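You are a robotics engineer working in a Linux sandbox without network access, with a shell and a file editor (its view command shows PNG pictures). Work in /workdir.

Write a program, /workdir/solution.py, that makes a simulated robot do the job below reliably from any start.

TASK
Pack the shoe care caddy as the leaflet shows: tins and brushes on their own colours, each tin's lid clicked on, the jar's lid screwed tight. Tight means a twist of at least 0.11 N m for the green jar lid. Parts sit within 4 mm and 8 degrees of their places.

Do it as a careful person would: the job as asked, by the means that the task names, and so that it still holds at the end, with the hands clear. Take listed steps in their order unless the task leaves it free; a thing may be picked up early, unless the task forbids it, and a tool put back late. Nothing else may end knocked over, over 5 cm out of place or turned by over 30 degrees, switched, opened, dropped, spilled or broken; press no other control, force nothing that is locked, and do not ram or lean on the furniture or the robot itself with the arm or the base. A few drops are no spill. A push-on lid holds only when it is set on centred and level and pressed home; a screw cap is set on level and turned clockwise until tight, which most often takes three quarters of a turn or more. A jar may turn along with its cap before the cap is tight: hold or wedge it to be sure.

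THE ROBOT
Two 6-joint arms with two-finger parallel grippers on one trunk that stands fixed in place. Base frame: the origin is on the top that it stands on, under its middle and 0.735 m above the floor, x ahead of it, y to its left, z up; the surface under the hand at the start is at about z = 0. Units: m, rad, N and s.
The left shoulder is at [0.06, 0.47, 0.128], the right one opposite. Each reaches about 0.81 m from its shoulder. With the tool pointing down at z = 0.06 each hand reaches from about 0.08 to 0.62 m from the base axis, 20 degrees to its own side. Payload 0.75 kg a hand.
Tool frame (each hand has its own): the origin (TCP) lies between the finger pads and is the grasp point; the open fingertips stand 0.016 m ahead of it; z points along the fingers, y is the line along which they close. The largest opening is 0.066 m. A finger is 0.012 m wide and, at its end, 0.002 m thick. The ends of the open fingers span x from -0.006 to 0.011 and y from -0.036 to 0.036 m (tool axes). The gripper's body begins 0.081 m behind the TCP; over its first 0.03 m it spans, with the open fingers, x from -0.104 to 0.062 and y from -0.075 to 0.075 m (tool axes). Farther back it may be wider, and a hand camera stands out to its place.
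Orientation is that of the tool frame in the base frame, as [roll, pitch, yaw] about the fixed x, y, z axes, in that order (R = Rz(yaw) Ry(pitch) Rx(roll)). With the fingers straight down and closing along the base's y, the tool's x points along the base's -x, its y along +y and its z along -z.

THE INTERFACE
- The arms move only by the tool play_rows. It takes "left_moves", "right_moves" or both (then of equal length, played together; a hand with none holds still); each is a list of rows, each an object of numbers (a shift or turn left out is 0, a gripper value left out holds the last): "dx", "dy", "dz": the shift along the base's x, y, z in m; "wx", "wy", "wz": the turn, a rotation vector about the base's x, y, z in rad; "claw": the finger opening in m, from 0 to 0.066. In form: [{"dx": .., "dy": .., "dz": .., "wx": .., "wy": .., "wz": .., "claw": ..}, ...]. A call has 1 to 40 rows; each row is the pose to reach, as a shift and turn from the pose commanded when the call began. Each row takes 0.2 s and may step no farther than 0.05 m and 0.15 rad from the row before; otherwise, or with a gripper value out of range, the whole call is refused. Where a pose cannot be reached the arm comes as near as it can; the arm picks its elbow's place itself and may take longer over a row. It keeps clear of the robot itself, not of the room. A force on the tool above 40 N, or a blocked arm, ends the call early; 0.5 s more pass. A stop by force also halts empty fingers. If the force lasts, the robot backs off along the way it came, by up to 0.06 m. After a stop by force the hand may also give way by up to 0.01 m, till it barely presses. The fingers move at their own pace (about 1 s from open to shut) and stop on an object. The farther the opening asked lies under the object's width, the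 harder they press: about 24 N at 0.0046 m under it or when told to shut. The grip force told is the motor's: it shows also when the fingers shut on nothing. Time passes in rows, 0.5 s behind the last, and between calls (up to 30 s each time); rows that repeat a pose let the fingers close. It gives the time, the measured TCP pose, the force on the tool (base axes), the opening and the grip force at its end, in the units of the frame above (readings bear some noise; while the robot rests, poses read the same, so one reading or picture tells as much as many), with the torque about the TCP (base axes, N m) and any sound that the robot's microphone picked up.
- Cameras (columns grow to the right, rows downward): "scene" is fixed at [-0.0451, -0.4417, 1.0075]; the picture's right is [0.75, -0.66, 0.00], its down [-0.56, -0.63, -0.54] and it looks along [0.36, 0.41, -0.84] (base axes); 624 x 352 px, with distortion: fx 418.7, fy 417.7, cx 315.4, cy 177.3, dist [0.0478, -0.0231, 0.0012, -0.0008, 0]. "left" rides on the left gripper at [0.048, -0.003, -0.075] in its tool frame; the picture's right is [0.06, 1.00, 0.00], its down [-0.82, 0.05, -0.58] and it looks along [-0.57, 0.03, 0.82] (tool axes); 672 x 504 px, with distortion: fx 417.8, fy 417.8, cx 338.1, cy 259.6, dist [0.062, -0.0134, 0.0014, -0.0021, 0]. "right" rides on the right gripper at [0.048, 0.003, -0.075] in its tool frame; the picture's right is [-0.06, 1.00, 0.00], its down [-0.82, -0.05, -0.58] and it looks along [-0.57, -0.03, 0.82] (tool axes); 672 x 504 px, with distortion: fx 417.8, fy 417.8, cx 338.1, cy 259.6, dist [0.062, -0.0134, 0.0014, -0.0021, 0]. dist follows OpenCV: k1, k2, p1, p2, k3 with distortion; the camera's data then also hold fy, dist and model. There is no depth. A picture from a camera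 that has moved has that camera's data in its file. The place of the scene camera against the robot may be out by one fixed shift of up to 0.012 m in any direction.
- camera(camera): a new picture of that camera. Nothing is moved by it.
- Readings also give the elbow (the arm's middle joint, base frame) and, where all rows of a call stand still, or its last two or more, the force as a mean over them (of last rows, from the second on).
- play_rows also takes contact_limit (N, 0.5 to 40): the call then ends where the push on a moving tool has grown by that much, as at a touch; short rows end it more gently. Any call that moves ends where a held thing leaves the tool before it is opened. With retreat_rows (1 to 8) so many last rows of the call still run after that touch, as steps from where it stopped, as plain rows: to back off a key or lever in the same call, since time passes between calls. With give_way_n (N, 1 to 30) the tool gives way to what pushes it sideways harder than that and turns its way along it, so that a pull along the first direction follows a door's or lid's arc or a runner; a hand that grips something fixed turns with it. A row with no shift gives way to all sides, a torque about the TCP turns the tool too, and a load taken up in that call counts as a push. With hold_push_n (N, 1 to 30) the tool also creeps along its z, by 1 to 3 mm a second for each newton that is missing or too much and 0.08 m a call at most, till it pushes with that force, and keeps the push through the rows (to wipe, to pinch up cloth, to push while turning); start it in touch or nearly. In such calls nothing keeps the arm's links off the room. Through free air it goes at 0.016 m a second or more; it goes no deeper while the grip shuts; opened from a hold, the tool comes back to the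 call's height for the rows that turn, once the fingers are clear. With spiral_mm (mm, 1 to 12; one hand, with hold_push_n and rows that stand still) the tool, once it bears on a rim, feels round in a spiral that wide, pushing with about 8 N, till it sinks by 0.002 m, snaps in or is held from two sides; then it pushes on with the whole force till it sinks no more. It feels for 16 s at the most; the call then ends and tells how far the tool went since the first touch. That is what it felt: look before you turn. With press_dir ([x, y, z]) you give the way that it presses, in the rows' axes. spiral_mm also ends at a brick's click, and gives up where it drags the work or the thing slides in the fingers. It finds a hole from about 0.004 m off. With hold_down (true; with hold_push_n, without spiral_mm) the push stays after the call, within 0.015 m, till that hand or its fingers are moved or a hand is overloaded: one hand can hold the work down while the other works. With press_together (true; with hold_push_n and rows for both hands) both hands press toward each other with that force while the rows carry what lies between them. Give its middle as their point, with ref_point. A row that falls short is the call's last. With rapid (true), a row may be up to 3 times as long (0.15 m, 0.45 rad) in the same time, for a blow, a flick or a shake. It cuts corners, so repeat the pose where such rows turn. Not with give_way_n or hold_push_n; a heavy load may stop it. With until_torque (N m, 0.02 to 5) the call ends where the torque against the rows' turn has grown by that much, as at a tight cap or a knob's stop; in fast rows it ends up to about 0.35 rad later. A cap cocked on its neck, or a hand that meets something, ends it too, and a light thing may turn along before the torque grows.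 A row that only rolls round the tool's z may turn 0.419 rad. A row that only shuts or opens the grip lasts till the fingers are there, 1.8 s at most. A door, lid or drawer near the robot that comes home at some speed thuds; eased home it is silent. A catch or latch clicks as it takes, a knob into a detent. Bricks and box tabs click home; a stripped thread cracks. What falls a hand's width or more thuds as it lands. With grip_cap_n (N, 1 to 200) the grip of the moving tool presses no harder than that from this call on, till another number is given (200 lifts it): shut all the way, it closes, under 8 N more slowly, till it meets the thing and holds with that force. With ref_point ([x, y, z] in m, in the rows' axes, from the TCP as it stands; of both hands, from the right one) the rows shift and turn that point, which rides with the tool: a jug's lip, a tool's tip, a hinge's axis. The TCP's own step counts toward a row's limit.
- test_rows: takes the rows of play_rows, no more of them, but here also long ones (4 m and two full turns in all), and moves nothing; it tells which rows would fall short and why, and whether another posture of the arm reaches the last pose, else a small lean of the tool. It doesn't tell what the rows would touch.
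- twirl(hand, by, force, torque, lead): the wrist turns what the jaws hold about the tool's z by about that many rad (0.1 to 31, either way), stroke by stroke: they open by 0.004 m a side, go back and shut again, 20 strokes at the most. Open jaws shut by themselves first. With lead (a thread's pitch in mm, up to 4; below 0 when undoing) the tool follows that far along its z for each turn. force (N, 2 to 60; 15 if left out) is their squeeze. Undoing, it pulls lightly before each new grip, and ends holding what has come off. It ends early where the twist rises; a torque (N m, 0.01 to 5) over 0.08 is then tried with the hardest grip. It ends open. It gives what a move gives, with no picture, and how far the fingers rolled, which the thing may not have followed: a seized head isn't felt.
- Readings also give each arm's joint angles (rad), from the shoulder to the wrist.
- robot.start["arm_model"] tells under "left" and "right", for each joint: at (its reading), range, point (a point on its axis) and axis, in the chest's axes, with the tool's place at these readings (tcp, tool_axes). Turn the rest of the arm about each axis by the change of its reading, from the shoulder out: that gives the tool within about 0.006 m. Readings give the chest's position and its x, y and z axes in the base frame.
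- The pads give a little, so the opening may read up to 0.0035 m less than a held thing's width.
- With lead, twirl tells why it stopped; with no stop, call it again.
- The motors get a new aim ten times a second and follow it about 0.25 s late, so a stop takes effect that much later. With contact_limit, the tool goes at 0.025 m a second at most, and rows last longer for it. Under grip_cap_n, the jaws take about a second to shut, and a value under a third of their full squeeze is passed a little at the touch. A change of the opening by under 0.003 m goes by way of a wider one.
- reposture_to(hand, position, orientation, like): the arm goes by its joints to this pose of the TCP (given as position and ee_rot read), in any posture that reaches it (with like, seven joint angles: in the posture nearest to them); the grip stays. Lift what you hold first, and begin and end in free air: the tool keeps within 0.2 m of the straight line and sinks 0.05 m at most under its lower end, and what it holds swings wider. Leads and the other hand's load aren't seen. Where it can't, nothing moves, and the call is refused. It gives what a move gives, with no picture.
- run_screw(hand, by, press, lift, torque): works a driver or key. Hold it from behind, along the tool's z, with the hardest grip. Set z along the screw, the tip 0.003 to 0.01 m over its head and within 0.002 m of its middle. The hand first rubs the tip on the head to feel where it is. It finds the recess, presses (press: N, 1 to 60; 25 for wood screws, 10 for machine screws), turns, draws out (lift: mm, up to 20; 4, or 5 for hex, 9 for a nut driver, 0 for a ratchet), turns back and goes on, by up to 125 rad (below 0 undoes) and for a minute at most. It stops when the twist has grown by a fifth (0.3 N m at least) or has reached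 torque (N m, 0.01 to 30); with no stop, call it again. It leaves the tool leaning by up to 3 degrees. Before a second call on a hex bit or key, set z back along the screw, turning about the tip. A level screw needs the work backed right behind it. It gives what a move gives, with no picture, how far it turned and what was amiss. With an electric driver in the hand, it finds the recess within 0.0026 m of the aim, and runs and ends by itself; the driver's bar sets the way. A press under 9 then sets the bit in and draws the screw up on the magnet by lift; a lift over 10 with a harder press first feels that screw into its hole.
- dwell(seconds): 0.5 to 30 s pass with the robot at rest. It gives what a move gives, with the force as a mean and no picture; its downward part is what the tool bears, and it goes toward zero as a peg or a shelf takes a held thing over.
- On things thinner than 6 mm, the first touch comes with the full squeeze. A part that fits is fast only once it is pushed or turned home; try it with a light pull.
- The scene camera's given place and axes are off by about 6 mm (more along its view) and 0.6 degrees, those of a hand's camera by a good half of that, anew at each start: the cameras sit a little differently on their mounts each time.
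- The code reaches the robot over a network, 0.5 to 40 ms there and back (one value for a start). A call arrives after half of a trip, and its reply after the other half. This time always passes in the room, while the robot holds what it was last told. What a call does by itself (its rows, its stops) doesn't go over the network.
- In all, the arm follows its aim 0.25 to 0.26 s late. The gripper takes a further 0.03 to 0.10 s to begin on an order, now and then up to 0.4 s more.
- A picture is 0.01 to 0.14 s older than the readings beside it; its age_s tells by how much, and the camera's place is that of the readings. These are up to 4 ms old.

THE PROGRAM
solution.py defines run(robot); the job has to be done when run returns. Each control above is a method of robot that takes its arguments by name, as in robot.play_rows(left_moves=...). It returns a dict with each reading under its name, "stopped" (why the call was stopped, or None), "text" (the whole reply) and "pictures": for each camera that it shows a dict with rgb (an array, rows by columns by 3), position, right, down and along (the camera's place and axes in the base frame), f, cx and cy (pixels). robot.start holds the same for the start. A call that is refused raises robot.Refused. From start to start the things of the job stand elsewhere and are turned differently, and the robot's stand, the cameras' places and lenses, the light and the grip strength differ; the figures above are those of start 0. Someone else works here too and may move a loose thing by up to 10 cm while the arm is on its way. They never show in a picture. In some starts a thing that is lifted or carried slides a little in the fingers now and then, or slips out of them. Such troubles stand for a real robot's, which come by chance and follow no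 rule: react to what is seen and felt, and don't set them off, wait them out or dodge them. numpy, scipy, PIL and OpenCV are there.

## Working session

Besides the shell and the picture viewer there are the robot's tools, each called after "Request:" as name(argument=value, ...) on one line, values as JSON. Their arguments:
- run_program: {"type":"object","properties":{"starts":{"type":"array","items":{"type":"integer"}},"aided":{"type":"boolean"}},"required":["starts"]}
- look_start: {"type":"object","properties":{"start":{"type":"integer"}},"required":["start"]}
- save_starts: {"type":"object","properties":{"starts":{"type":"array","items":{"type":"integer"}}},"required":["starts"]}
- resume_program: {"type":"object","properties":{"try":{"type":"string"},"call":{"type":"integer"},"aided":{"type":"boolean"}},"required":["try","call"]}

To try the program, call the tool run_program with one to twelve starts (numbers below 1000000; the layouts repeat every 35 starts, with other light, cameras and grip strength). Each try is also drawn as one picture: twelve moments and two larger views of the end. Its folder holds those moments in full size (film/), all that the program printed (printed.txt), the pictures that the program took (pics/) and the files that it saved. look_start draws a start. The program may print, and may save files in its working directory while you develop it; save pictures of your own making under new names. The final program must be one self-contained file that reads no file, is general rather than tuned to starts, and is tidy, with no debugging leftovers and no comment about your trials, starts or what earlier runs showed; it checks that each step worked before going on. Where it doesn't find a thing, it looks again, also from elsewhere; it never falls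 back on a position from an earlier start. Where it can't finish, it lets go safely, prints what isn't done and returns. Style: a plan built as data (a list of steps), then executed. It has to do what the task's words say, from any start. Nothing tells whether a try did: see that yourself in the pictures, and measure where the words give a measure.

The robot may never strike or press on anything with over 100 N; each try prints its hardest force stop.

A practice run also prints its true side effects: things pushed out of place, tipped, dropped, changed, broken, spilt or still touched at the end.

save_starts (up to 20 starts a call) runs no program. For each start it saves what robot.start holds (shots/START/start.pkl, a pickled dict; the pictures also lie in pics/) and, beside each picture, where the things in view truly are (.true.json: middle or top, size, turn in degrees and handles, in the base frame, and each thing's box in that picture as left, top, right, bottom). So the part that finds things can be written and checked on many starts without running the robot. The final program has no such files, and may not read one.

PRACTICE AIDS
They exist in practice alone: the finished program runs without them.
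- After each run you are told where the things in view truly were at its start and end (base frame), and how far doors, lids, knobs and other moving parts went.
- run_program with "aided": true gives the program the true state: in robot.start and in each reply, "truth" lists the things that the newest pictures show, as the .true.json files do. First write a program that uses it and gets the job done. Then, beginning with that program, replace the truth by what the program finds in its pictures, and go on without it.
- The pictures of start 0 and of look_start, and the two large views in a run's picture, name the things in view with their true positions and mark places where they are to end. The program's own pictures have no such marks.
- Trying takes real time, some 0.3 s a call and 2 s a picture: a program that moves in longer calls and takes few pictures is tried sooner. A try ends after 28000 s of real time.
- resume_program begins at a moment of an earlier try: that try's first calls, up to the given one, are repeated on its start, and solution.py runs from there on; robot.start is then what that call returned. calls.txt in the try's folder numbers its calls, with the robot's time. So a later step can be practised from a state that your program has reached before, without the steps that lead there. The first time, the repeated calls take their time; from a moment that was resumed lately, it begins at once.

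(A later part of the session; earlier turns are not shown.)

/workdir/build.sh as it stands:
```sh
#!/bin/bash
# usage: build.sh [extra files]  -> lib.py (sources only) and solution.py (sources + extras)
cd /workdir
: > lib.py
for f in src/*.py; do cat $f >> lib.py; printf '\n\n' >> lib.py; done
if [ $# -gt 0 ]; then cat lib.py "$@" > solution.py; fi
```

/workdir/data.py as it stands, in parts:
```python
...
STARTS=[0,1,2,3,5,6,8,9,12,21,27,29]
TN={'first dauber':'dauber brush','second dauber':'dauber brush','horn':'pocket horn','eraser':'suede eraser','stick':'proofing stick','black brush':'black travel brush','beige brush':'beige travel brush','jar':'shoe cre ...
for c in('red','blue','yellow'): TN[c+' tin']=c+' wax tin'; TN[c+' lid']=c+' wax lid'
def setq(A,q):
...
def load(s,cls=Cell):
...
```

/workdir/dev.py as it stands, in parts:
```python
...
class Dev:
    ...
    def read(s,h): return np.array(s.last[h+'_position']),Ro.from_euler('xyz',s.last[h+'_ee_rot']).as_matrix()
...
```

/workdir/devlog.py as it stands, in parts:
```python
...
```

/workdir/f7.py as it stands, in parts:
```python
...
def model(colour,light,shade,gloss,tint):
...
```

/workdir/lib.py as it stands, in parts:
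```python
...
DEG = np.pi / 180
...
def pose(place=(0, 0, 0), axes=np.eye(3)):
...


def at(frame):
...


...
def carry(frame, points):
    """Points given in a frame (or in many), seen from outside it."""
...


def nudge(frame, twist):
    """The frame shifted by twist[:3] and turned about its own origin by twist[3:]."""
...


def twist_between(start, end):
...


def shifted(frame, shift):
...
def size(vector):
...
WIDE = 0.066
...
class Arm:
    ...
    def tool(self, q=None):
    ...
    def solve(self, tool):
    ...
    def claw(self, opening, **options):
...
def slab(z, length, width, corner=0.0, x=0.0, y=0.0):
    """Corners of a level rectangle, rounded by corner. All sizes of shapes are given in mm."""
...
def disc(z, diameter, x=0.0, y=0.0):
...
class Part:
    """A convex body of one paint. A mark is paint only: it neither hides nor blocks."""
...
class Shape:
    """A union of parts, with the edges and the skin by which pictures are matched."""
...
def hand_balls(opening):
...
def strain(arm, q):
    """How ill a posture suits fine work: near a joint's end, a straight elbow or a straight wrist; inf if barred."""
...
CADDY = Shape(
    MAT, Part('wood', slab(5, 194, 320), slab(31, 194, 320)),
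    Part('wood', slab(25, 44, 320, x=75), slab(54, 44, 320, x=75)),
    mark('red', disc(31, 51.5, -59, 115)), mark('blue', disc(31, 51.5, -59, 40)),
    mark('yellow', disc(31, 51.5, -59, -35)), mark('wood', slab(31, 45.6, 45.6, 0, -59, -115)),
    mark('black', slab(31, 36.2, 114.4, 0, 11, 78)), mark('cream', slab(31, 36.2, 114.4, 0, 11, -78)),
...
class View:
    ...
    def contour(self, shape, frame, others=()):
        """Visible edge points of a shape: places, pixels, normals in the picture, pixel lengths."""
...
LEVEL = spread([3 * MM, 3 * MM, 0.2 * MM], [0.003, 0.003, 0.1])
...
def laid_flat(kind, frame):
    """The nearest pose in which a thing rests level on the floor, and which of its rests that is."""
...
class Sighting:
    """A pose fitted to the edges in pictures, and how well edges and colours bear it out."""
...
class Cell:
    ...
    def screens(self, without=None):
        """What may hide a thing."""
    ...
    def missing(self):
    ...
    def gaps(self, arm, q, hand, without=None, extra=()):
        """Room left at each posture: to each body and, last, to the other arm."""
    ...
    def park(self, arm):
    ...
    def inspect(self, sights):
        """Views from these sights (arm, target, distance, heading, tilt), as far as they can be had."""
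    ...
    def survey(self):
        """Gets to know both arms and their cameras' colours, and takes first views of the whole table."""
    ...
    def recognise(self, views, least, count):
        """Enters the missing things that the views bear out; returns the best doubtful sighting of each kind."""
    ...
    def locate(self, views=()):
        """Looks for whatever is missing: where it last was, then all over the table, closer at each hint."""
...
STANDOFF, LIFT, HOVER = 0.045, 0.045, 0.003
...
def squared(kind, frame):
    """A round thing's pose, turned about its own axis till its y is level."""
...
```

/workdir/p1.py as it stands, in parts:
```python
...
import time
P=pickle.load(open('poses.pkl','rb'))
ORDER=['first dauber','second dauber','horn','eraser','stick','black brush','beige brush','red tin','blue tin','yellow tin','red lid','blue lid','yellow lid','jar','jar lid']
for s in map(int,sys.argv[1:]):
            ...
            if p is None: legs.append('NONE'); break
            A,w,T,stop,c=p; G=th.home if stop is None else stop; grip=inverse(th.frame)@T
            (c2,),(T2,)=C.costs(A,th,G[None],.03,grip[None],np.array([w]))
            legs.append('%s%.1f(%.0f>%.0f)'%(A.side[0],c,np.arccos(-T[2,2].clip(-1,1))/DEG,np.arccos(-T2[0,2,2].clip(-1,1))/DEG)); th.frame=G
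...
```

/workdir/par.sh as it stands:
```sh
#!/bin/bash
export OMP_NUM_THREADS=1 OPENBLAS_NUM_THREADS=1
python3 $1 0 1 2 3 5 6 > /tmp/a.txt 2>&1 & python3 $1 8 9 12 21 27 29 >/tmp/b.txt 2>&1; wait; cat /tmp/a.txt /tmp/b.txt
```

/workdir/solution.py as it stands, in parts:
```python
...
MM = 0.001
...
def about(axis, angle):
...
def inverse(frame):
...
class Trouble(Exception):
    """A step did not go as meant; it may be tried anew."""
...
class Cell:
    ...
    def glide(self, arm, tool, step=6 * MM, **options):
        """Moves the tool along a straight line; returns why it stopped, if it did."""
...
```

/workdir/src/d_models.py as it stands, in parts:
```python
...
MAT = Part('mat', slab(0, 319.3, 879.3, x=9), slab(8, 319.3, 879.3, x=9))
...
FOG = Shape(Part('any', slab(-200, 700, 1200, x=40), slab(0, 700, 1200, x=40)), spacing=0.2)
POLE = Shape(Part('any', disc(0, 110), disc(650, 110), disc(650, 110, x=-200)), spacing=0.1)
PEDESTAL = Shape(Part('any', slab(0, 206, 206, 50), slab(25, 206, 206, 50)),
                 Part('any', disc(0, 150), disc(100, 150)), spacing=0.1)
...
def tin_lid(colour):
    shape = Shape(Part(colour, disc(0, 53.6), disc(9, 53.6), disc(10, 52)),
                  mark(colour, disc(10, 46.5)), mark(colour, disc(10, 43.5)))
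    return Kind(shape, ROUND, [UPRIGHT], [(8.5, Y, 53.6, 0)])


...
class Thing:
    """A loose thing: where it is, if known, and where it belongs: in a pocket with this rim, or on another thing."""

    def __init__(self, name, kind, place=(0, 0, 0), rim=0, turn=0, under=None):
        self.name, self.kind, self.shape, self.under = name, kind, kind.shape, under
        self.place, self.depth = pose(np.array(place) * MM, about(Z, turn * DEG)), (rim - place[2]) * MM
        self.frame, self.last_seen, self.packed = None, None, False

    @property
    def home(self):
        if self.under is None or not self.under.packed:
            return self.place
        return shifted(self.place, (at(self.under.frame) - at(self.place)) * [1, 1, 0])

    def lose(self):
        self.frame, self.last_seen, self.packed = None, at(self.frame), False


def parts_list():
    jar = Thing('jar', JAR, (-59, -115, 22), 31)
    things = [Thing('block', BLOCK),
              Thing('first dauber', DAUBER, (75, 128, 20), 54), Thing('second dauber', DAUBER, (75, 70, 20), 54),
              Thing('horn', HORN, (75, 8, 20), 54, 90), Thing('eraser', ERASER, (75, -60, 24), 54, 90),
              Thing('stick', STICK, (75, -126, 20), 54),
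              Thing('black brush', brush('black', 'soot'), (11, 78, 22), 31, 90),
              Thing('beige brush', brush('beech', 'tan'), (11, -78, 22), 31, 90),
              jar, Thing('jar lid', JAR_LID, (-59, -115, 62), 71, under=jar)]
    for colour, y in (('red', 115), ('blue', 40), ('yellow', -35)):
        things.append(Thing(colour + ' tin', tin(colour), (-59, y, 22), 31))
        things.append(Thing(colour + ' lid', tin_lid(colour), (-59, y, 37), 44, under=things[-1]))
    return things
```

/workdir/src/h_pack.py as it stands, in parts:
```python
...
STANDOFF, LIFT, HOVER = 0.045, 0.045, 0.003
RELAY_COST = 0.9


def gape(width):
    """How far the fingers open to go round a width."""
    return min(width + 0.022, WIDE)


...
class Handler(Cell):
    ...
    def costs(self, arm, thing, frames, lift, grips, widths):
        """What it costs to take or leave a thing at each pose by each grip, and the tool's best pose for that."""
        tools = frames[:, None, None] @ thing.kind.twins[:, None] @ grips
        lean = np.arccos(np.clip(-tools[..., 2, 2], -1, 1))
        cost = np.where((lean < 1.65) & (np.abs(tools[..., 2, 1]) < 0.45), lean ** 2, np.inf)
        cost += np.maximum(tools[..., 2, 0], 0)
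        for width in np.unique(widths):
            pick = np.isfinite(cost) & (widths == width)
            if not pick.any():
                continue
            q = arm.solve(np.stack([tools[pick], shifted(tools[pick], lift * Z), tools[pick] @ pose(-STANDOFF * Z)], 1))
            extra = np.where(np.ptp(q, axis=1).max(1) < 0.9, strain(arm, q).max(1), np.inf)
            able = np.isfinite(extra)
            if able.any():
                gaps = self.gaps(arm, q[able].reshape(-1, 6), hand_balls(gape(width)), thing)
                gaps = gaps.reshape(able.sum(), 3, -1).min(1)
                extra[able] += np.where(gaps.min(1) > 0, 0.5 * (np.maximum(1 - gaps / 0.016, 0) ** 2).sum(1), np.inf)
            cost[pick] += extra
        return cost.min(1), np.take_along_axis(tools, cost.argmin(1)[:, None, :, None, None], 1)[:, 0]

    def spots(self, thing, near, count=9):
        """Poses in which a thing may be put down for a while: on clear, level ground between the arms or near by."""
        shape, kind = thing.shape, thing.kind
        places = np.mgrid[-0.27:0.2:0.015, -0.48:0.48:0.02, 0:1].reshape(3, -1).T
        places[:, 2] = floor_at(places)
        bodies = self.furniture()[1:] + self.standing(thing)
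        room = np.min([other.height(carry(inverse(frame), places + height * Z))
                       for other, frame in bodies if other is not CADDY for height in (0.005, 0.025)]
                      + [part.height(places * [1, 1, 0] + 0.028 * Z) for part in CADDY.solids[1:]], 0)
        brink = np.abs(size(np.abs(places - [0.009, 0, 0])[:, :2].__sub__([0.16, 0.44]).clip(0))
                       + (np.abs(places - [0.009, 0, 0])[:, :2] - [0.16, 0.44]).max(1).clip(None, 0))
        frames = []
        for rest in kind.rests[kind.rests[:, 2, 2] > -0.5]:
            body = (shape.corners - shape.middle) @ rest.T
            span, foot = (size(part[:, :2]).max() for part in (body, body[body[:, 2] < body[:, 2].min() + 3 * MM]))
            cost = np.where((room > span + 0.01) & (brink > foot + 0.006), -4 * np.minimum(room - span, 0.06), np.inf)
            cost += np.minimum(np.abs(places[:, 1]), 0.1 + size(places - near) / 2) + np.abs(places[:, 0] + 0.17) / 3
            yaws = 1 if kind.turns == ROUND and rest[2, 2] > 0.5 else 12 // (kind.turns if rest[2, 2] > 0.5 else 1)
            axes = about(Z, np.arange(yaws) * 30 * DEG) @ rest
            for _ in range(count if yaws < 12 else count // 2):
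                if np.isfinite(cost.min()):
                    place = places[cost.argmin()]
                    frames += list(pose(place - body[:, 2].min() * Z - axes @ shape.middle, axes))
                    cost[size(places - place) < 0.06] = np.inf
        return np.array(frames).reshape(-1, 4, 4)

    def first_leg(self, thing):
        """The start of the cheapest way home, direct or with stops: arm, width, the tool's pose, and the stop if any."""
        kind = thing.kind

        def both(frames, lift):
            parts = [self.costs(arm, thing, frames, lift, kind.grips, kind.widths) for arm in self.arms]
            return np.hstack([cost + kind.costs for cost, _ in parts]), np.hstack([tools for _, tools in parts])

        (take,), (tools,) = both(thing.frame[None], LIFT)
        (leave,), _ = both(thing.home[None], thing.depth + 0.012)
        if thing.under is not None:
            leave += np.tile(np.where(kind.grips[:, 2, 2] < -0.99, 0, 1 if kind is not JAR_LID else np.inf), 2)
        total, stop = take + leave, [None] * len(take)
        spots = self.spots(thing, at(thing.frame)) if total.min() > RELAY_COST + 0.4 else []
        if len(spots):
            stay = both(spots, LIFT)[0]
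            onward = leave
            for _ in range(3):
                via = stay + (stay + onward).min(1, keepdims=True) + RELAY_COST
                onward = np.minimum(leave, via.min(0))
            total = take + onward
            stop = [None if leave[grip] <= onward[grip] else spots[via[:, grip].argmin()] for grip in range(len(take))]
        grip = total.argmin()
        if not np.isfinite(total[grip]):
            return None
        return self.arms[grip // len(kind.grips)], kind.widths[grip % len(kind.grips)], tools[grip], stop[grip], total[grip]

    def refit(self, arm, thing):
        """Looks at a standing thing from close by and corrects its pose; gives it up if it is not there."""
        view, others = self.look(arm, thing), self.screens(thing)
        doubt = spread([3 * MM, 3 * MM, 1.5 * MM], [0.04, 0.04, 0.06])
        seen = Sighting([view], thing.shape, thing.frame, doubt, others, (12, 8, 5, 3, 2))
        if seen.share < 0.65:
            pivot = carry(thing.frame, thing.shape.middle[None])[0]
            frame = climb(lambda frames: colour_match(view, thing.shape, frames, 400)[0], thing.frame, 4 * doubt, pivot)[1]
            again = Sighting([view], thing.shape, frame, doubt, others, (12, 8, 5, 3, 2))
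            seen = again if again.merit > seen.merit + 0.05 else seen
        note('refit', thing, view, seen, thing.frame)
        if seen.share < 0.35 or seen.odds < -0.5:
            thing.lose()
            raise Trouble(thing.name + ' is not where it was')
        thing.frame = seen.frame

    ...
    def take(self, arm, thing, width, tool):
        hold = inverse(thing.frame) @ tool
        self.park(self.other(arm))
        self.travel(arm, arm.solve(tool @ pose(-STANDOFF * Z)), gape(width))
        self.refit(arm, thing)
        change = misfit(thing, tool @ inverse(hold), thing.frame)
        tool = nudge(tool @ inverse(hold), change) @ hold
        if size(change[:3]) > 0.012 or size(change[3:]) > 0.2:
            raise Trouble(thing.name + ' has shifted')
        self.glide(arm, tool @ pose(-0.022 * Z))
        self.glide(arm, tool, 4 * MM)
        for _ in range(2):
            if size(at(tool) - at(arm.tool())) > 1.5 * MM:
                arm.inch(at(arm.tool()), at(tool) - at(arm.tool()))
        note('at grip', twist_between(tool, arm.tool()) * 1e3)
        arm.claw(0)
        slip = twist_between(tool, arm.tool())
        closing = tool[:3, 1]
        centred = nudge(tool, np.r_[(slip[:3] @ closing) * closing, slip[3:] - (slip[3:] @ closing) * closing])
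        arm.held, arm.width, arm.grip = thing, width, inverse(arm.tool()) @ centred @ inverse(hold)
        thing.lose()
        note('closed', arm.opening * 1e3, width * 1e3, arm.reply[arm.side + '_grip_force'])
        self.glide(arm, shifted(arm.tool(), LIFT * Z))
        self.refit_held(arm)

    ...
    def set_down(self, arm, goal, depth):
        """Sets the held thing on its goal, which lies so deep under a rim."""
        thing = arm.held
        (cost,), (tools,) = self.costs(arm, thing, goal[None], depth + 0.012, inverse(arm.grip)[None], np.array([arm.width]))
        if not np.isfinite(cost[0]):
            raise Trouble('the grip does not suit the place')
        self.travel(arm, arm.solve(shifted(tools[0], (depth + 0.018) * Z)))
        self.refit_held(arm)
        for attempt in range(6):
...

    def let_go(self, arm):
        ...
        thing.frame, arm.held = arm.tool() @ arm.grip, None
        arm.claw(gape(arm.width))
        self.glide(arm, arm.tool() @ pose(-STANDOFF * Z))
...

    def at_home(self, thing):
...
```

```bash
cd /workdir && git init -q 2>/dev/null; printf 'runs/\nshots/\nv/\n*.pkl\n*.npy\n__pycache__/\npics/\nstart0/\n' > .gitignore; git add -A >/dev/null 2>&1; git commit -qm "state" 2>&1 | tail -1; python3 - <<'E'
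p='src/h_pack.py'; s=open(p).read()
s=s.replace('''def gape(width):
    """How far the fingers open to go round a width."""
    return min(width + 0.022, WIDE)
''','''def gape(width, room):
    """How far the fingers open round a width."""
    return np.minimum(width + 2 * room, WIDE)
''')
s=s.replace("RELAY_COST = 0.9","TAKING, LEAVING = 0.008, 0.004\nRELAY_COST = 0.9")
s=s.replace("hand_balls(gape(width)), thing)","hand_balls(width), thing)")
s=s.replace('''        brink = np.abs(size(np.abs(places - [0.009, 0, 0])[:, :2].__sub__([0.16, 0.44]).clip(0))
                       + (np.abs(places - [0.009, 0, 0])[:, :2] - [0.16, 0.44]).max(1).clip(None, 0))
''','''        brink = np.abs(np.maximum(MAT.corners.min(0) - places, places - MAT.corners.max(0))[:, :2].max(1))
''')
s=s.replace('''        def both(frames, lift):
            parts = [self.costs(arm, thing, frames, lift, kind.grips, kind.widths) for arm in self.arms]''','''        def both(frames, lift, room=TAKING):
            parts = [self.costs(arm, thing, frames, lift, kind.grips, gape(kind.widths, room)) for arm in self.arms]''')
s=s.replace("both(thing.home[None], thing.depth + 0.012)","both(thing.entry[None], thing.depth + 0.012, LEAVING)")
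s=s.replace("-STANDOFF * Z)), gape(width))","-STANDOFF * Z)), gape(width, TAKING))")
s=s.replace("np.array([arm.width]))","gape(np.array([arm.width]), LEAVING))")
s=s.replace("arm.claw(gape(arm.width))","arm.claw(gape(arm.width, LEAVING))")
open(p,'w').write(s)
p='src/d_models.py'; s=open(p).read()
s=s.replace("rim=0, turn=0, under=None):","rim=0, turn=0, lean=0, under=None):")
s=s.replace("self.name, self.kind, self.shape, self.under = name, kind, kind.shape, under","self.name, self.kind, self.shape, self.lean, self.under = name, kind, kind.shape, lean * DEG, under")
s=s.replace('''    def lose(self):''','''    @property
    def entry(self):
        """The pose in which it is let go: at home, or leaning away from the rack to leave the hand room."""
        return nudge(self.home, [0, 0, self.shape.high[1] * np.sin(self.lean), 0, -self.lean, 0])

    def lose(self):''')
s=s.replace("(11, 78, 22), 31, 90)","(11, 78, 22), 31, 90, 8)").replace("(11, -78, 22), 31, 90)","(11, -78, 22), 31, 90, 3)")
s=s.replace("disc(0, 110), disc(650, 110), disc(650, 110, x=-200)","disc(0, 84), disc(650, 84), disc(650, 84, x=-200)")
s=s.replace("PEDESTAL = Shape(Part('any', slab(0, 206, 206, 50), slab(25, 206, 206, 50)),","PEDESTAL = Shape(Part('any', *(slab(z, *sides) for z in (0, 25) for sides in ((204, 90), (90, 204)))),")
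open(p,'w').write(s)
E
./build.sh; sed -i 's/G=th.home if stop/G=th.entry if stop/; s/np.array(\[w\])/np.array([w+.008])/' p1.py; ./par.sh p1.py
```

```text
bash: line 100: git: command not found
0 4s  | second r1.6(45>45) | horn r1.1(3>0) l0.2(15>15) | eraser r3.2(30>60) | black brush r1.3(1>0) l0.4(0>8) | beige brush NONE | yellow lid l1.2(10>0) | jar lid l2.2(0>0) r0.5(0>0)
1 7s  | first l4.1(4>4) l2.4(56>30) | second r1.3(0>0) l0.2(0>0) | horn r1.0(1>0) l0.1(15>15) | eraser r2.4(50>30) | black brush r1.3(1>0) l0.4(0>8) | jar lid l2.3(0>15) r0.5(0>0)
2 4s  | second r1.6(45>45) | horn r1.3(29>30) | stick r2.5(29>60) | black brush r1.4(14>0) l0.4(0>8) | jar lid l2.7(15>15) r0.5(0>0)
3 5s  | first r1.4(0>0) l0.2(0>0) | second r1.3(1>0) l0.2(0>0) | horn r1.1(3>0) l0.2(15>15) | black brush r1.3(8>0) l0.4(0>8) | red lid l2.0(2>15) | jar lid l2.3(2>0) r0.5(0>0)
5 4s  | first r2.7(47>45) | second r1.3(29>30) | blue lid l2.0(9>15) | jar lid l2.2(1>0) r0.5(0>0)
6 5s  | first r1.3(1>0) l0.2(0>0) | stick r3.8(0>0) r2.4(45>45) | yellow lid l2.7(22>30) | jar lid l2.1(0>0) r0.5(0>0)
8 5s  | first r1.3(1>0) l0.2(0>0) | second r1.3(1>0) l0.2(0>0) | horn r1.1(1>0) l0.2(15>15) | black brush r1.3(2>0) l0.4(0>8) | blue lid l1.6(15>0) | jar lid l2.4(15>15) r0.5(0>0)
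9 6s  | first r1.3(0>0) l0.2(0>0) | second r2.5(42>45) | horn r1.1(1>0) l0.2(15>15) | eraser r4.9(0>0) l3.1(45>45) | black brush r1.4(9>0) l0.4(0>8) | yellow lid NONE | jar lid l2.2(1>0) r0.5(0>0)
12 7s  | first r1.3(1>0) l0.2(0>0) | second r1.3(0>0) l0.2(0>0) | eraser r3.2(29>60) | black brush r1.3(8>0) l0.4(0>8) | red lid NONE | blue lid l1.9(2>15) | jar NONE | jar lid l2.1(1>0) r0.5(0>0)
21 5s  | first r2.8(27>60) | second r1.4(15>15) l0.2(0>0) | black brush r1.3(4>0) l0.4(0>8) | jar NONE | jar lid l2.2(3>0) r0.5(0>0)
27 7s  | first r4.2(4>4) l2.6(26>60) | stick r2.7(47>45) | black brush r1.3(3>0) l0.4(0>8) | blue tin l1.5(15>15) | yellow lid NONE | jar lid l2.2(1>0) r0.5(0>0)
29 6s  | first l4.4(3>4) l2.3(56>30) | second r1.3(0>0) l0.2(0>0) | stick r2.6(44>45) | black brush r1.4(14>17) | jar lid l1.6(3>0)
```

```bash
cd /workdir && cat > p2.py <<'E'
from data import *
P=pickle.load(open('poses.pkl','rb'))
ORDER=['first dauber','second dauber','horn','eraser','stick','black brush','beige brush','red tin','blue tin','yellow tin','red lid','blue lid','yellow lid','jar','jar lid']
for arg in sys.argv[1:]:
  s,n=arg.split(':'); s=int(s)
  C=load(s,Handler); by={t.name:t for t in C.things}
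  for A in C.arms: setq(A,A.rest)
  for m,F in P[s]:
        th=by[m] if by[m].frame is None else by['second dauber']; th.frame=F
  for m in ORDER[:ORDER.index(n)]: by[m].frame=by[m].home; by[m].packed=True
  th=by[n]; k=th.kind; th.frame=squared(k,th.frame)
  names=['table','walls','leaflet','caddy','pole','ped','ped']+[t.name for t in C.things if t.frame is not None and t is not th]+['other']
  print(arg,at(th.frame)*1e3,th.frame[:3,2]*100); out=[]
  for A in C.arms:
    for g,w in zip(k.grips,k.widths):
        for tw in k.twins:
            T=th.frame@tw@g; q=A.solve(np.array([T,shifted(T,LIFT*Z),T@pose(-STANDOFF*Z)])); st=strain(A,q).max()
            if T[2,2]>0 or not np.isfinite(st): continue
            gp=C.gaps(A,q,hand_balls(gape(w,TAKING)),th).min(0)
            out.append((-gp.min(),A.side+' z%s x%s strain %.2f '%(T[:3,2]*100,T[:3,0]*100,st)+str({names[i]:round(float(gp[i]*1e3),1) for i in np.nonzero(gp<.006)[0]})))
  for o in sorted(out)[:4]: print('   ',o[1])
E
OMP_NUM_THREADS=1 python3 p2.py "9:yellow lid" "27:yellow lid" "12:red lid" "12:jar" "21:jar" "6:yellow lid"
```

```text
9:yellow lid [-27.2 282.    6.6] [-0.1 -4.3 99.9]
    left z[  0.1   4.3 -99.9] x[  3.9 -99.8  -4.3] strain 0.00 {'caddy': -0.4}
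    left z[  0.1   4.3 -99.9] x[-3.9 99.8  4.3] strain 0.00 {'caddy': -0.4}
    left z[  0.1   4.3 -99.9] x[-22.1 -97.4  -4.2] strain 0.00 {'caddy': -0.6}
    left z[  0.1   4.3 -99.9] x[22.1 97.4  4.2] strain 0.00 {'caddy': -0.6}
27:yellow lid [ 41.2 368.2   6.3] [  0.3  -2.1 100. ]
    left z[  -0.3    2.1 -100. ] x[ 16.2 -98.7  -2.1] strain 0.00 {'caddy': -0.6}
    left z[  -0.3    2.1 -100. ] x[-16.2  98.7   2.1] strain 0.00 {'caddy': -0.6}
    left z[  -0.3    2.1 -100. ] x[ -9.9 -99.5  -2.1] strain 0.00 {'caddy': -0.7}
    left z[  -0.3    2.1 -100. ] x[ 9.9 99.5  2.1] strain 0.00 {'caddy': -0.7}
12:red lid [ 72.4 386.4   6.3] [  0.3  -0.8 100. ]
    left z[  -0.3    0.8 -100. ] x[ 30.4 -95.3  -0.8] strain 0.00 {'caddy': -0.5}
    left z[  -0.3    0.8 -100. ] x[-30.4  95.3   0.8] strain 0.00 {'caddy': -0.5}
    left z[  -0.3    0.8 -100. ] x[ 54.  -84.2  -0.8] strain 0.00 {'caddy': -0.6}
    left z[  -0.3    0.8 -100. ] x[-54.   84.2   0.8] strain 0.00 {'caddy': -0.6}
12:jar [143.  -62.3   8. ] [  0.7  -1.2 100. ]
    right z[ 13.7  22.7 -96.4] x[-53.8 -80.  -26.5] strain 0.39 {'caddy': -0.3, 'eraser': -9.0, 'stick': 2.4}
    right z[ 13.7  22.7 -96.4] x[53.8 80.  26.5] strain 0.18 {'caddy': -2.8, 'eraser': -9.8, 'stick': 5.9}
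    left z[ 41.  -26.7 -87.2] x[-72.4  48.7 -48.9] strain 0.01 {'caddy': -4.3, 'horn': -17.7, 'eraser': -14.9}
    right z[ 27.2  42.7 -86.3] x[-48.4 -71.4 -50.6] strain 0.01 {'caddy': -4.0, 'eraser': -18.2, 'stick': -13.4}
21:jar [149.9  75.8   8.4] [ -1.   -0.1 100. ]
    left z[   1.     0.1 -100. ] x[99.  14.2  1. ] strain 0.12 {'second dauber': -2.6}
    left z[ 26.6   3.8 -96.3] x[95.4 13.7 26.8] strain 0.01 {'first dauber': -11.2, 'second dauber': -11.5}
    left z[  4.6 -25.5 -96.6] x[-13.4  95.6 -25.9] strain 0.01 {'leaflet': 0.6, 'caddy': 1.0, 'first dauber': -6.8, 'second dauber': -12.8}
    left z[   1.     0.1 -100. ] x[-14.2  99.   -0. ] strain 0.23 {'leaflet': -3.1, 'caddy': 4.3, 'second dauber': -13.3, 'horn': 5.1}
6:yellow lid [-158.   335.1    5.3] [-16.4  -6.5  98.4]
    left z[-57.4  15.2 -80.4] x[ 80.7  -6.  -58.8] strain 0.02 {'table': 1.9, 'caddy': 2.0}
    left z[-70.4  37.9 -60. ] x[ 59.6 -14.4 -79. ] strain 0.03 {'table': 1.0, 'caddy': 1.2}
    left z[ 38.9  69.2 -60.8] x[-15.7 -60.  -78.4] strain 0.40 {'table': 1.0, 'caddy': 1.6}
    left z[-34.6  13.2 -92.9] x[ 92.8  -9.8 -36. ] strain 0.01 {'table': 2.2, 'caddy': 1.0}
```

```bash
cd /workdir && mkdir -p bak && cp -r src bak/src_c4a && cat > dev0.py <<'E'
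# ---- dev only
import sys,pickle,time,traceback; sys.path.insert(0,'/workdir')
np.set_printoptions(linewidth=200,suppress=True,precision=1)
LOG=open('notes.txt','w',buffering=1); DEV={'n':0,'calls':0,'t':0,'truth':{}}
def say(*a): print('%4d %5.0f'%(DEV['calls'],DEV['t']),*[('%.2f'%x if isinstance(x,(float,np.floating)) else x) for x in a],file=LOG)
TN={'first dauber':'dauber brush','second dauber':'dauber brush','horn':'pocket horn','eraser':'suede eraser','stick':'proofing stick','black brush':'black travel brush','beige brush':'beige travel brush','jar':'shoe cream jar','jar lid':'green jar lid','block':'drying block'}
for c in('red','blue','yellow'): TN[c+' tin']=c+' wax tin'; TN[c+' lid']=c+' wax lid'
def offset():
    L,R=DEV['cell'].arms; off=(L.shoulder-L.model.base+R.shoulder-R.model.base)/2
    return np.array([min((.358,.308),key=lambda x:abs(x-off[0])),min((.042,-.008),key=lambda x:abs(x-off[1])),0])
def vs_truth(thing,frame):
    mid=carry(frame,thing.shape.middle[None])[0]; c=[t for t in DEV.get('last_truth') or [] if t['name']==TN[thing.name]]
    if not c: return ''
    t=min(c,key=lambda t:size(np.array(t['centre'])-offset()-mid))
    return 'err %s tilt %.0f/%d'%((mid-np.array(t['centre'])+offset())*1e3,np.arccos(frame[2,2].clip(-1,1))/DEG,t['tilt'])
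def note(tag,*a):
    if a and isinstance(a[0],Thing) and len(a)==4:
        thing,view,seen,before=a; DEV['n']+=1; im=view.rgb[...,::-1].copy()
        oth=DEV['cell'].screens(thing)
        for u in view.contour(thing.shape,seen.frame,oth)[1]: cv2.circle(im,tuple(np.rint(u*8).astype(int).tolist()),6,(0,255,0),-1,cv2.LINE_AA,3)
        for u in view.contour(CADDY,np.eye(4),[(thing.shape,seen.frame)]+oth[2:])[1]: cv2.circle(im,tuple(np.rint(u*8).astype(int).tolist()),6,(255,255,0),-1,cv2.LINE_AA,3)
        cv2.imwrite('p%03d.jpg'%DEV['n'],im[::-1,::-1])
        pickle.dump(dict(png=cv2.imencode('.jpg',view.rgb,[1,97,cv2.IMWRITE_JPEG_SAMPLING_FACTOR,cv2.IMWRITE_JPEG_SAMPLING_FACTOR_444])[1].tobytes(),n=DEV['n'],tag=tag,name=thing.name,eye=view.eye,focus=view.focus,centre=view.centre,free=np.packbits(view.free),frame=seen.frame,before=before,tool=view.arm.tool(),gain=view.arm.gain,opening=view.arm.opening,cad=view.share,truth=DEV.get('last_truth'),off=offset(),others=[(t.name,t.frame) for t in DEV['cell'].things if t.frame is not None and t is not thing]),open('views.pkl','ab'))
        say('   ',tag,'p%d'%DEV['n'],thing.name,'cad',view.share,'sh',seen.share,'od',seen.odds,'move',twist_between(before,seen.frame)*1e3,vs_truth(thing,seen.frame))
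    else: say(tag,*a)
class Watched:
    def __init__(s,robot): s.r=robot; s.start=robot.start; s.Refused=robot.Refused; s.log=open('log.pkl','ab')
    def __getattr__(s,name):
        def call(**kw):
            r=getattr(s.r,name)(**kw); DEV['calls']+=1; DEV['t']=r.get('t',DEV['t'])
            if r.get('truth') is not None and r.get('pictures'): DEV['last_truth']=r['truth']
            pickle.dump((name,kw,{k:v for k,v in r.items() if k not in('pictures','truth')}),s.log)
            if r.get('stopped'): say('  STOPPED',r['stopped'])
            for k in r:
                if 'sound' in k and r[k]: say('  SOUND',r[k])
            return r
        return call
E
python3 - <<'E'
import pickle
L=pickle.load(open('/workdir/runs/010_start'+'0'+'/log.pkl','rb')) if False else None
import glob
f=sorted(glob.glob('/workdir/runs/010_*/log.pkl'))[0]; L=pickle.load(open(f,'rb'))
ks=set()
for d in L: ks|=set(d)
print(ks)
for d in L:
    if 'ound' in d.get('text','') or 'heard' in d.get('text',''): print(d['text'][:900]); break
print([d for d in L if d['call']=='play_rows'][5]['text'])
E
ls runs/010_*/ | head -20; ls v | head -80
```

```text
{'right_position', 'taken', 'left_position', 'chest axes', 'right_ee_rot', 'right_moment', 'truth', 'left_ft_force', 'left_grip_force', 'chest position', 'left_elbow', 'left_opening', 'left_mean force', 'right_joint angles', 'left_ee_rot', 't', 'right_mean force', 'text', 'left_joint angles', 'right_grip_force', 'right_opening', "right joints allow a turn about the tool's z of", 'readings', 'right_ft_force', 'call', 'left_moment', 'kw', 'right_elbow', "left joints allow a turn about the tool's z of", 'stopped', 'arm_model', 'pictures'}
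t: 30.0
left_position: [0.2468, 0.2003, 0.1828]
left_ee_rot: [3.123, 0.408, 2.222]
left_ft_force: [1.6, -2.3, 2.0]
left_moment: [0.24, 0.06, 0.03]
left_opening: 0.066
left_grip_force: 0.0
left_joint angles: [0.995, -0.339, 0.0, 2.128, -0.059, 0.948, 0.103]
left_elbow: [0.0361, 0.5069, 0.431]
right_position: [0.3687, -0.3755, 0.3182]
right_ee_rot: [3.126, 0.087, -2.845]
right_ft_force: [0.7, -0.7, 0.1]
right_moment: [-0.01, 0.04, -0.03]
right_opening: 0.066
right_grip_force: 0.1
right_joint angles: [0.286, -0.14, 0.0, 1.426, 0.017, 1.768, -0.007]
right_elbow: [0.0772, -0.4649, 0.4332]
left joints allow a turn about the tool's z of: [3.142, -2.967]
chest position: [0.0001, 0.0001, 0.128]
chest axes: [[1.0, 0.0, 0.0], [0.0, 1.0, 0.0], [0.0, 0.0, 1.0]]
runs/010_start13/:
calls.txt
film
film.png
log.pkl
notes.txt
p001_see.jpg
p002_hand.jpg
p003_hand.jpg
p004_hand.jpg
p005_hand.jpg
p006_down.jpg
p007_hand.jpg
p008_hand.jpg
p009_hand.jpg
p010_down.jpg
p011_hand.jpg
p012_hand.jpg
p013_hand.jpg
p014_down.jpg
a.png
hull.npy
lay.png
s0.png
```

```bash
cd /workdir && python3 - <<'E'
p='src/h_pack.py'; s=open(p).read()
s=s.replace('''        note('refit', thing, view, seen, thing.frame)
''','''        flat = laid_flat(thing.kind, seen.frame)
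        change = twist_between(seen.frame, flat)
        if size(change[:3]) < 4 * MM and size(change[3:]) < 0.08:
            level = Sighting([view], thing.shape, flat, LEVEL, others, (8, 5, 3, 2))
            seen = level if level.share > seen.share - 0.04 else seen
        note('refit', thing, view, seen, thing.frame)
''')
open(p,'w').write(s)
p='src/d_models.py'; s=open(p).read()
s=s.replace("[(8.5, Y, 53.6, 0)]","[(9.5, Y, 53.6, 0)]")
open(p,'w').write(s)
E
cat > src/i_job.py <<'E'
# ---------------------------------------------------------------- the job

class Packer(Handler):
    """The steps of the job."""

    def named(self, name):
        return next(thing for thing in self.things if thing.name == name)

    def bring(self, thing):
        """Gets a thing to its place, by as many legs as it takes."""
        for _ in range(5):
            if thing.frame is None:
                self.locate()
            if thing.frame is None:
                raise Trouble(thing.name + ' is not to be found')
            thing.packed = self.at_home(thing)
            if thing.packed:
                return
            thing.frame = squared(thing.kind, thing.frame)
            leg = self.first_leg(thing)
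            if leg is None:
                raise Trouble(thing.name + ' is out of reach')
            arm, width, tool, stop, cost = leg
            note('LEG', thing.name, arm.side, cost, 'from', at(thing.frame) * 1e3, 'z', tool[:3, 2] * 100, 'to', 'home' if stop is None else at(stop) * 1e3)
            self.take(arm, thing, width, tool)
            self.set_down(arm, *((thing.entry, thing.depth) if stop is None else (stop, 0)))
            self.let_go(arm)
        raise Trouble(thing.name + ' does not stay in its place')

    def recover(self):
        for arm in self.arms:
            thing = arm.held
            if thing is not None and arm.opening > arm.width - 0.006:
                self.glide(arm, shifted(arm.tool(), 0.04 * Z))
                spots = self.spots(thing, at(arm.tool()))
                cost = self.costs(arm, thing, spots, LIFT, inverse(arm.grip)[None], gape(np.array([arm.width]), LEAVING))[0]
                self.set_down(arm, spots[cost.argmin()], 0)
                self.let_go(arm)
            elif thing is not None:
                arm.held, thing.last_seen = None, at(arm.tool())
                arm.claw(gape(arm.width, LEAVING))
                self.glide(arm, shifted(arm.tool(), 0.04 * Z))
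E
cat > exp5.py <<'E'
def run(robot):
    robot=Watched(robot); C=Packer(robot); DEV['cell']=C; L,R=C.arms
    views=C.survey(); say('survey done',time.process_time())
    horn=C.named('horn'); C.things.remove(horn)
    for least,count in((1.05,3),(.9,4),(.75,6)): C.recognise(views,least,count)
    C.things.append(horn); horn.frame=pose((.094,-.340,.012),about(Z,np.pi/2))
    say('missing',[t.name for t in C.missing()],time.process_time())
    C.locate(views)
    for t in C.things: say(t.name,None if t.frame is None else at(t.frame)*1e3)
    for h,tilt in((0,50),(90,45),(-45,45),(45,60),(0,15),(140,35)):
        for V in C.inspect([(R,np.array([.094,-.34,.085]),.19,h,tilt)]):
            note('horn',horn,V,Sighting([V],horn.shape,horn.frame,LEVEL,[]),horn.frame)
    for n in ['first dauber','second dauber','eraser','stick','black brush','beige brush','red tin','red lid','jar','jar lid']:
        for attempt in range(2):
            try: C.bring(C.named(n)); say('PACKED',n); break
            except Trouble as e:
                say('TROUBLE',n,e)
                try: C.recover()
                except Trouble as e: say('RECOVER FAILED',e); return
    for A in C.arms: C.park(A)
    say('cpu',time.process_time())
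E
./build.sh dev0.py exp5.py; python3 -m pyflakes solution.py 2>&1 | head
```

```text
python3.13: No module named pyflakes
```

Request:
run_program(starts=[8,3], aided=true)

```text
start 8: the program crashed; ended at 162 s after 54 calls; force stops 0; side effects: none; picture: runs/012_start8/film.png
truly, at the start (base frame, m): red wax tin middle [0.411, 0.444, 0.019], turned 158.0 degrees; blue wax tin middle [0.403, 0.57, 0.011], turned 150.0 degrees; yellow wax tin middle [0.237, 0.441, 0.019], turned 135.0 degrees; shoe cream jar middle [0.457, 0.26, 0.033], turned -153.0 degrees; black travel brush middle [0.292, -0.218, 0.025], turned -88.0 degrees; beige travel brush middle [0.205, -0.36, 0.025], turned -41.0 degrees; dauber brush middle [0.379, -0.152, 0.06], turned -45.0 degrees; dauber brush middle [0.31, -0.323, 0.06], turned -131.0 degrees; pocket horn middle [0.449, -0.299, 0.072], turned -90.0 degrees; suede eraser middle [0.511, -0.203, 0.037], turned -134.0 degrees; proofing stick middle [0.234, -0.207, 0.047], turned -176.0 degrees; red wax lid middle [0.202, 0.144, 0.012], turned -107.0 degrees; blue wax lid middle [0.201, 0.316, 0.011], turned -115.0 degrees; yellow wax lid middle [0.299, 0.264, 0.013], turned -60.0 degrees; green jar lid middle [0.532, 0.381, 0.013], turned 105.0 degrees; shoe care caddy middle [0.358, 0.042, 0.031], turned -90.0 degrees
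truly, at the end (base frame, m): red wax tin middle [0.411, 0.444, 0.019], turned 158.0 degrees; blue wax tin middle [0.403, 0.57, 0.011], turned 150.0 degrees; yellow wax tin middle [0.237, 0.441, 0.019], turned 135.0 degrees; shoe cream jar middle [0.457, 0.26, 0.033], turned -153.0 degrees; black travel brush middle [0.292, -0.218, 0.025], turned -88.0 degrees; beige travel brush middle [0.205, -0.36, 0.025], turned -41.0 degrees; dauber brush middle [0.379, -0.152, 0.06], turned -45.0 degrees; dauber brush middle [0.31, -0.323, 0.06], turned -131.0 degrees; pocket horn middle [0.449, -0.299, 0.072], turned -90.0 degrees; suede eraser middle [0.511, -0.203, 0.037], turned -134.0 degrees; proofing stick middle [0.234, -0.207, 0.047], turned -176.0 degrees; red wax lid middle [0.202, 0.144, 0.012], turned -107.0 degrees; blue wax lid middle [0.201, 0.316, 0.011], turned -115.0 degrees; yellow wax lid middle [0.299, 0.264, 0.013], turned -60.0 degrees; green jar lid middle [0.532, 0.381, 0.013], turned 105.0 degrees; drying block middle [0.452, -0.243, 0.023], turned -90.0 degrees
Traceback (most recent call last):
  File "solution.py", line 1566, in run
    note('horn',horn,V,Sighting([V],horn.shape,horn.frame,LEVEL,[]),horn.frame)
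                       ~~~~~~~~^^^^^^^^^^^^^^^^^^^^^^^^^^^^^^^^^^^^
  File "solution.py", line 933, in __init__
    self.frame, self.known, self.share = fit_edges(views, shape, frame, doubt, others, pivot, reaches)
                                         ~~~~~~~~~^^^^^^^^^^^^^^^^^^^^^^^^^^^^^^^^^^^^^^^^^^^^^^^^^^^^
  File "solution.py", line 761, in fit_edges
    pivot = carry(frame, shape.middle[None])[0] if pivot is None else pivot
            ~~~~~^^^^^^^^^^^^^^^^^^^^^^^^^^^
  File "solution.py", line 52, in carry
    return points @ np.swapaxes(axes_of(frame), -1, -2) + at(frame)[..., None, :]
                                ~~~~~~~^^^^^^^
  File "solution.py", line 42, in axes_of
    return frame[..., :3, :3]
           ~~~~~^^^^^^^^^^^^^
TypeError: 'NoneType' object is not subscriptable

start 3: the program ran to its end; ended at 2403 s after 1305 calls; force stops 0; side effects: none; picture: runs/012_start3/film.png
truly, at the start (base frame, m): red wax tin middle [0.298, 0.499, 0.015], turned 68.0 degrees; blue wax tin middle [0.552, 0.307, 0.011], turned 56.0 degrees; yellow wax tin middle [0.467, 0.495, 0.016], turned -60.0 degrees; shoe cream jar middle [0.622, 0.39, 0.025], turned 8.0 degrees; black travel brush middle [0.2, -0.197, 0.024], turned -141.0 degrees; beige travel brush middle [0.483, -0.378, 0.025], turned 163.0 degrees; dauber brush middle [0.534, -0.224, 0.052], turned 20.0 degrees; dauber brush middle [0.228, -0.359, 0.06], turned 66.0 degrees; pocket horn middle [0.449, -0.299, 0.072], turned -90.0 degrees; suede eraser middle [0.221, -0.112, 0.037], turned -32.0 degrees; proofing stick middle [0.225, -0.289, 0.047], turned 152.0 degrees; red wax lid middle [0.201, 0.348, 0.011], turned -82.0 degrees; blue wax lid middle [0.257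, 0.268, 0.013], turned 22.0 degrees; yellow wax lid middle [0.201, 0.079, 0.011], turned 152.0 degrees; green jar lid middle [0.32, 0.364, 0.015], turned -6.0 degrees; shoe care caddy middle [0.358, 0.042, 0.031], turned -90.0 degrees
truly, at the end (base frame, m): red wax tin middle [0.298, 0.157, 0.033], turned -4.0 degrees; blue wax tin middle [0.552, 0.307, 0.011], turned 56.0 degrees; yellow wax tin middle [0.467, 0.495, 0.016], turned -60.0 degrees; shoe cream jar middle [0.622, 0.39, 0.025], turned 8.0 degrees; black travel brush middle [0.085, -0.254, 0.017], turned -60.0 degrees; beige travel brush middle [0.368, -0.036, 0.039], turned -90.0 degrees; dauber brush middle [0.102, 0.1, 0.052], turned 74.0 degrees; dauber brush middle [0.087, -0.096, 0.052], turned -163.0 degrees; pocket horn middle [0.449, -0.299, 0.072], turned -90.0 degrees; suede eraser middle [0.431, -0.019, 0.051], turned 90.0 degrees; proofing stick middle [0.431, -0.084, 0.061], turned 119.0 degrees; red wax lid middle [0.298, 0.157, 0.042], turned -85.0 degrees; blue wax lid middle [0.257, 0.268, 0.013], turned 22.0 degrees; yellow wax lid middle [0.201, 0.079, 0.011], turned 152.0 degrees; green jar lid middle [0.178, -0.039, 0.007], turned -4.0 degrees; drying block middle [0.452, -0.243, 0.023], turned -90.0 degrees
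```

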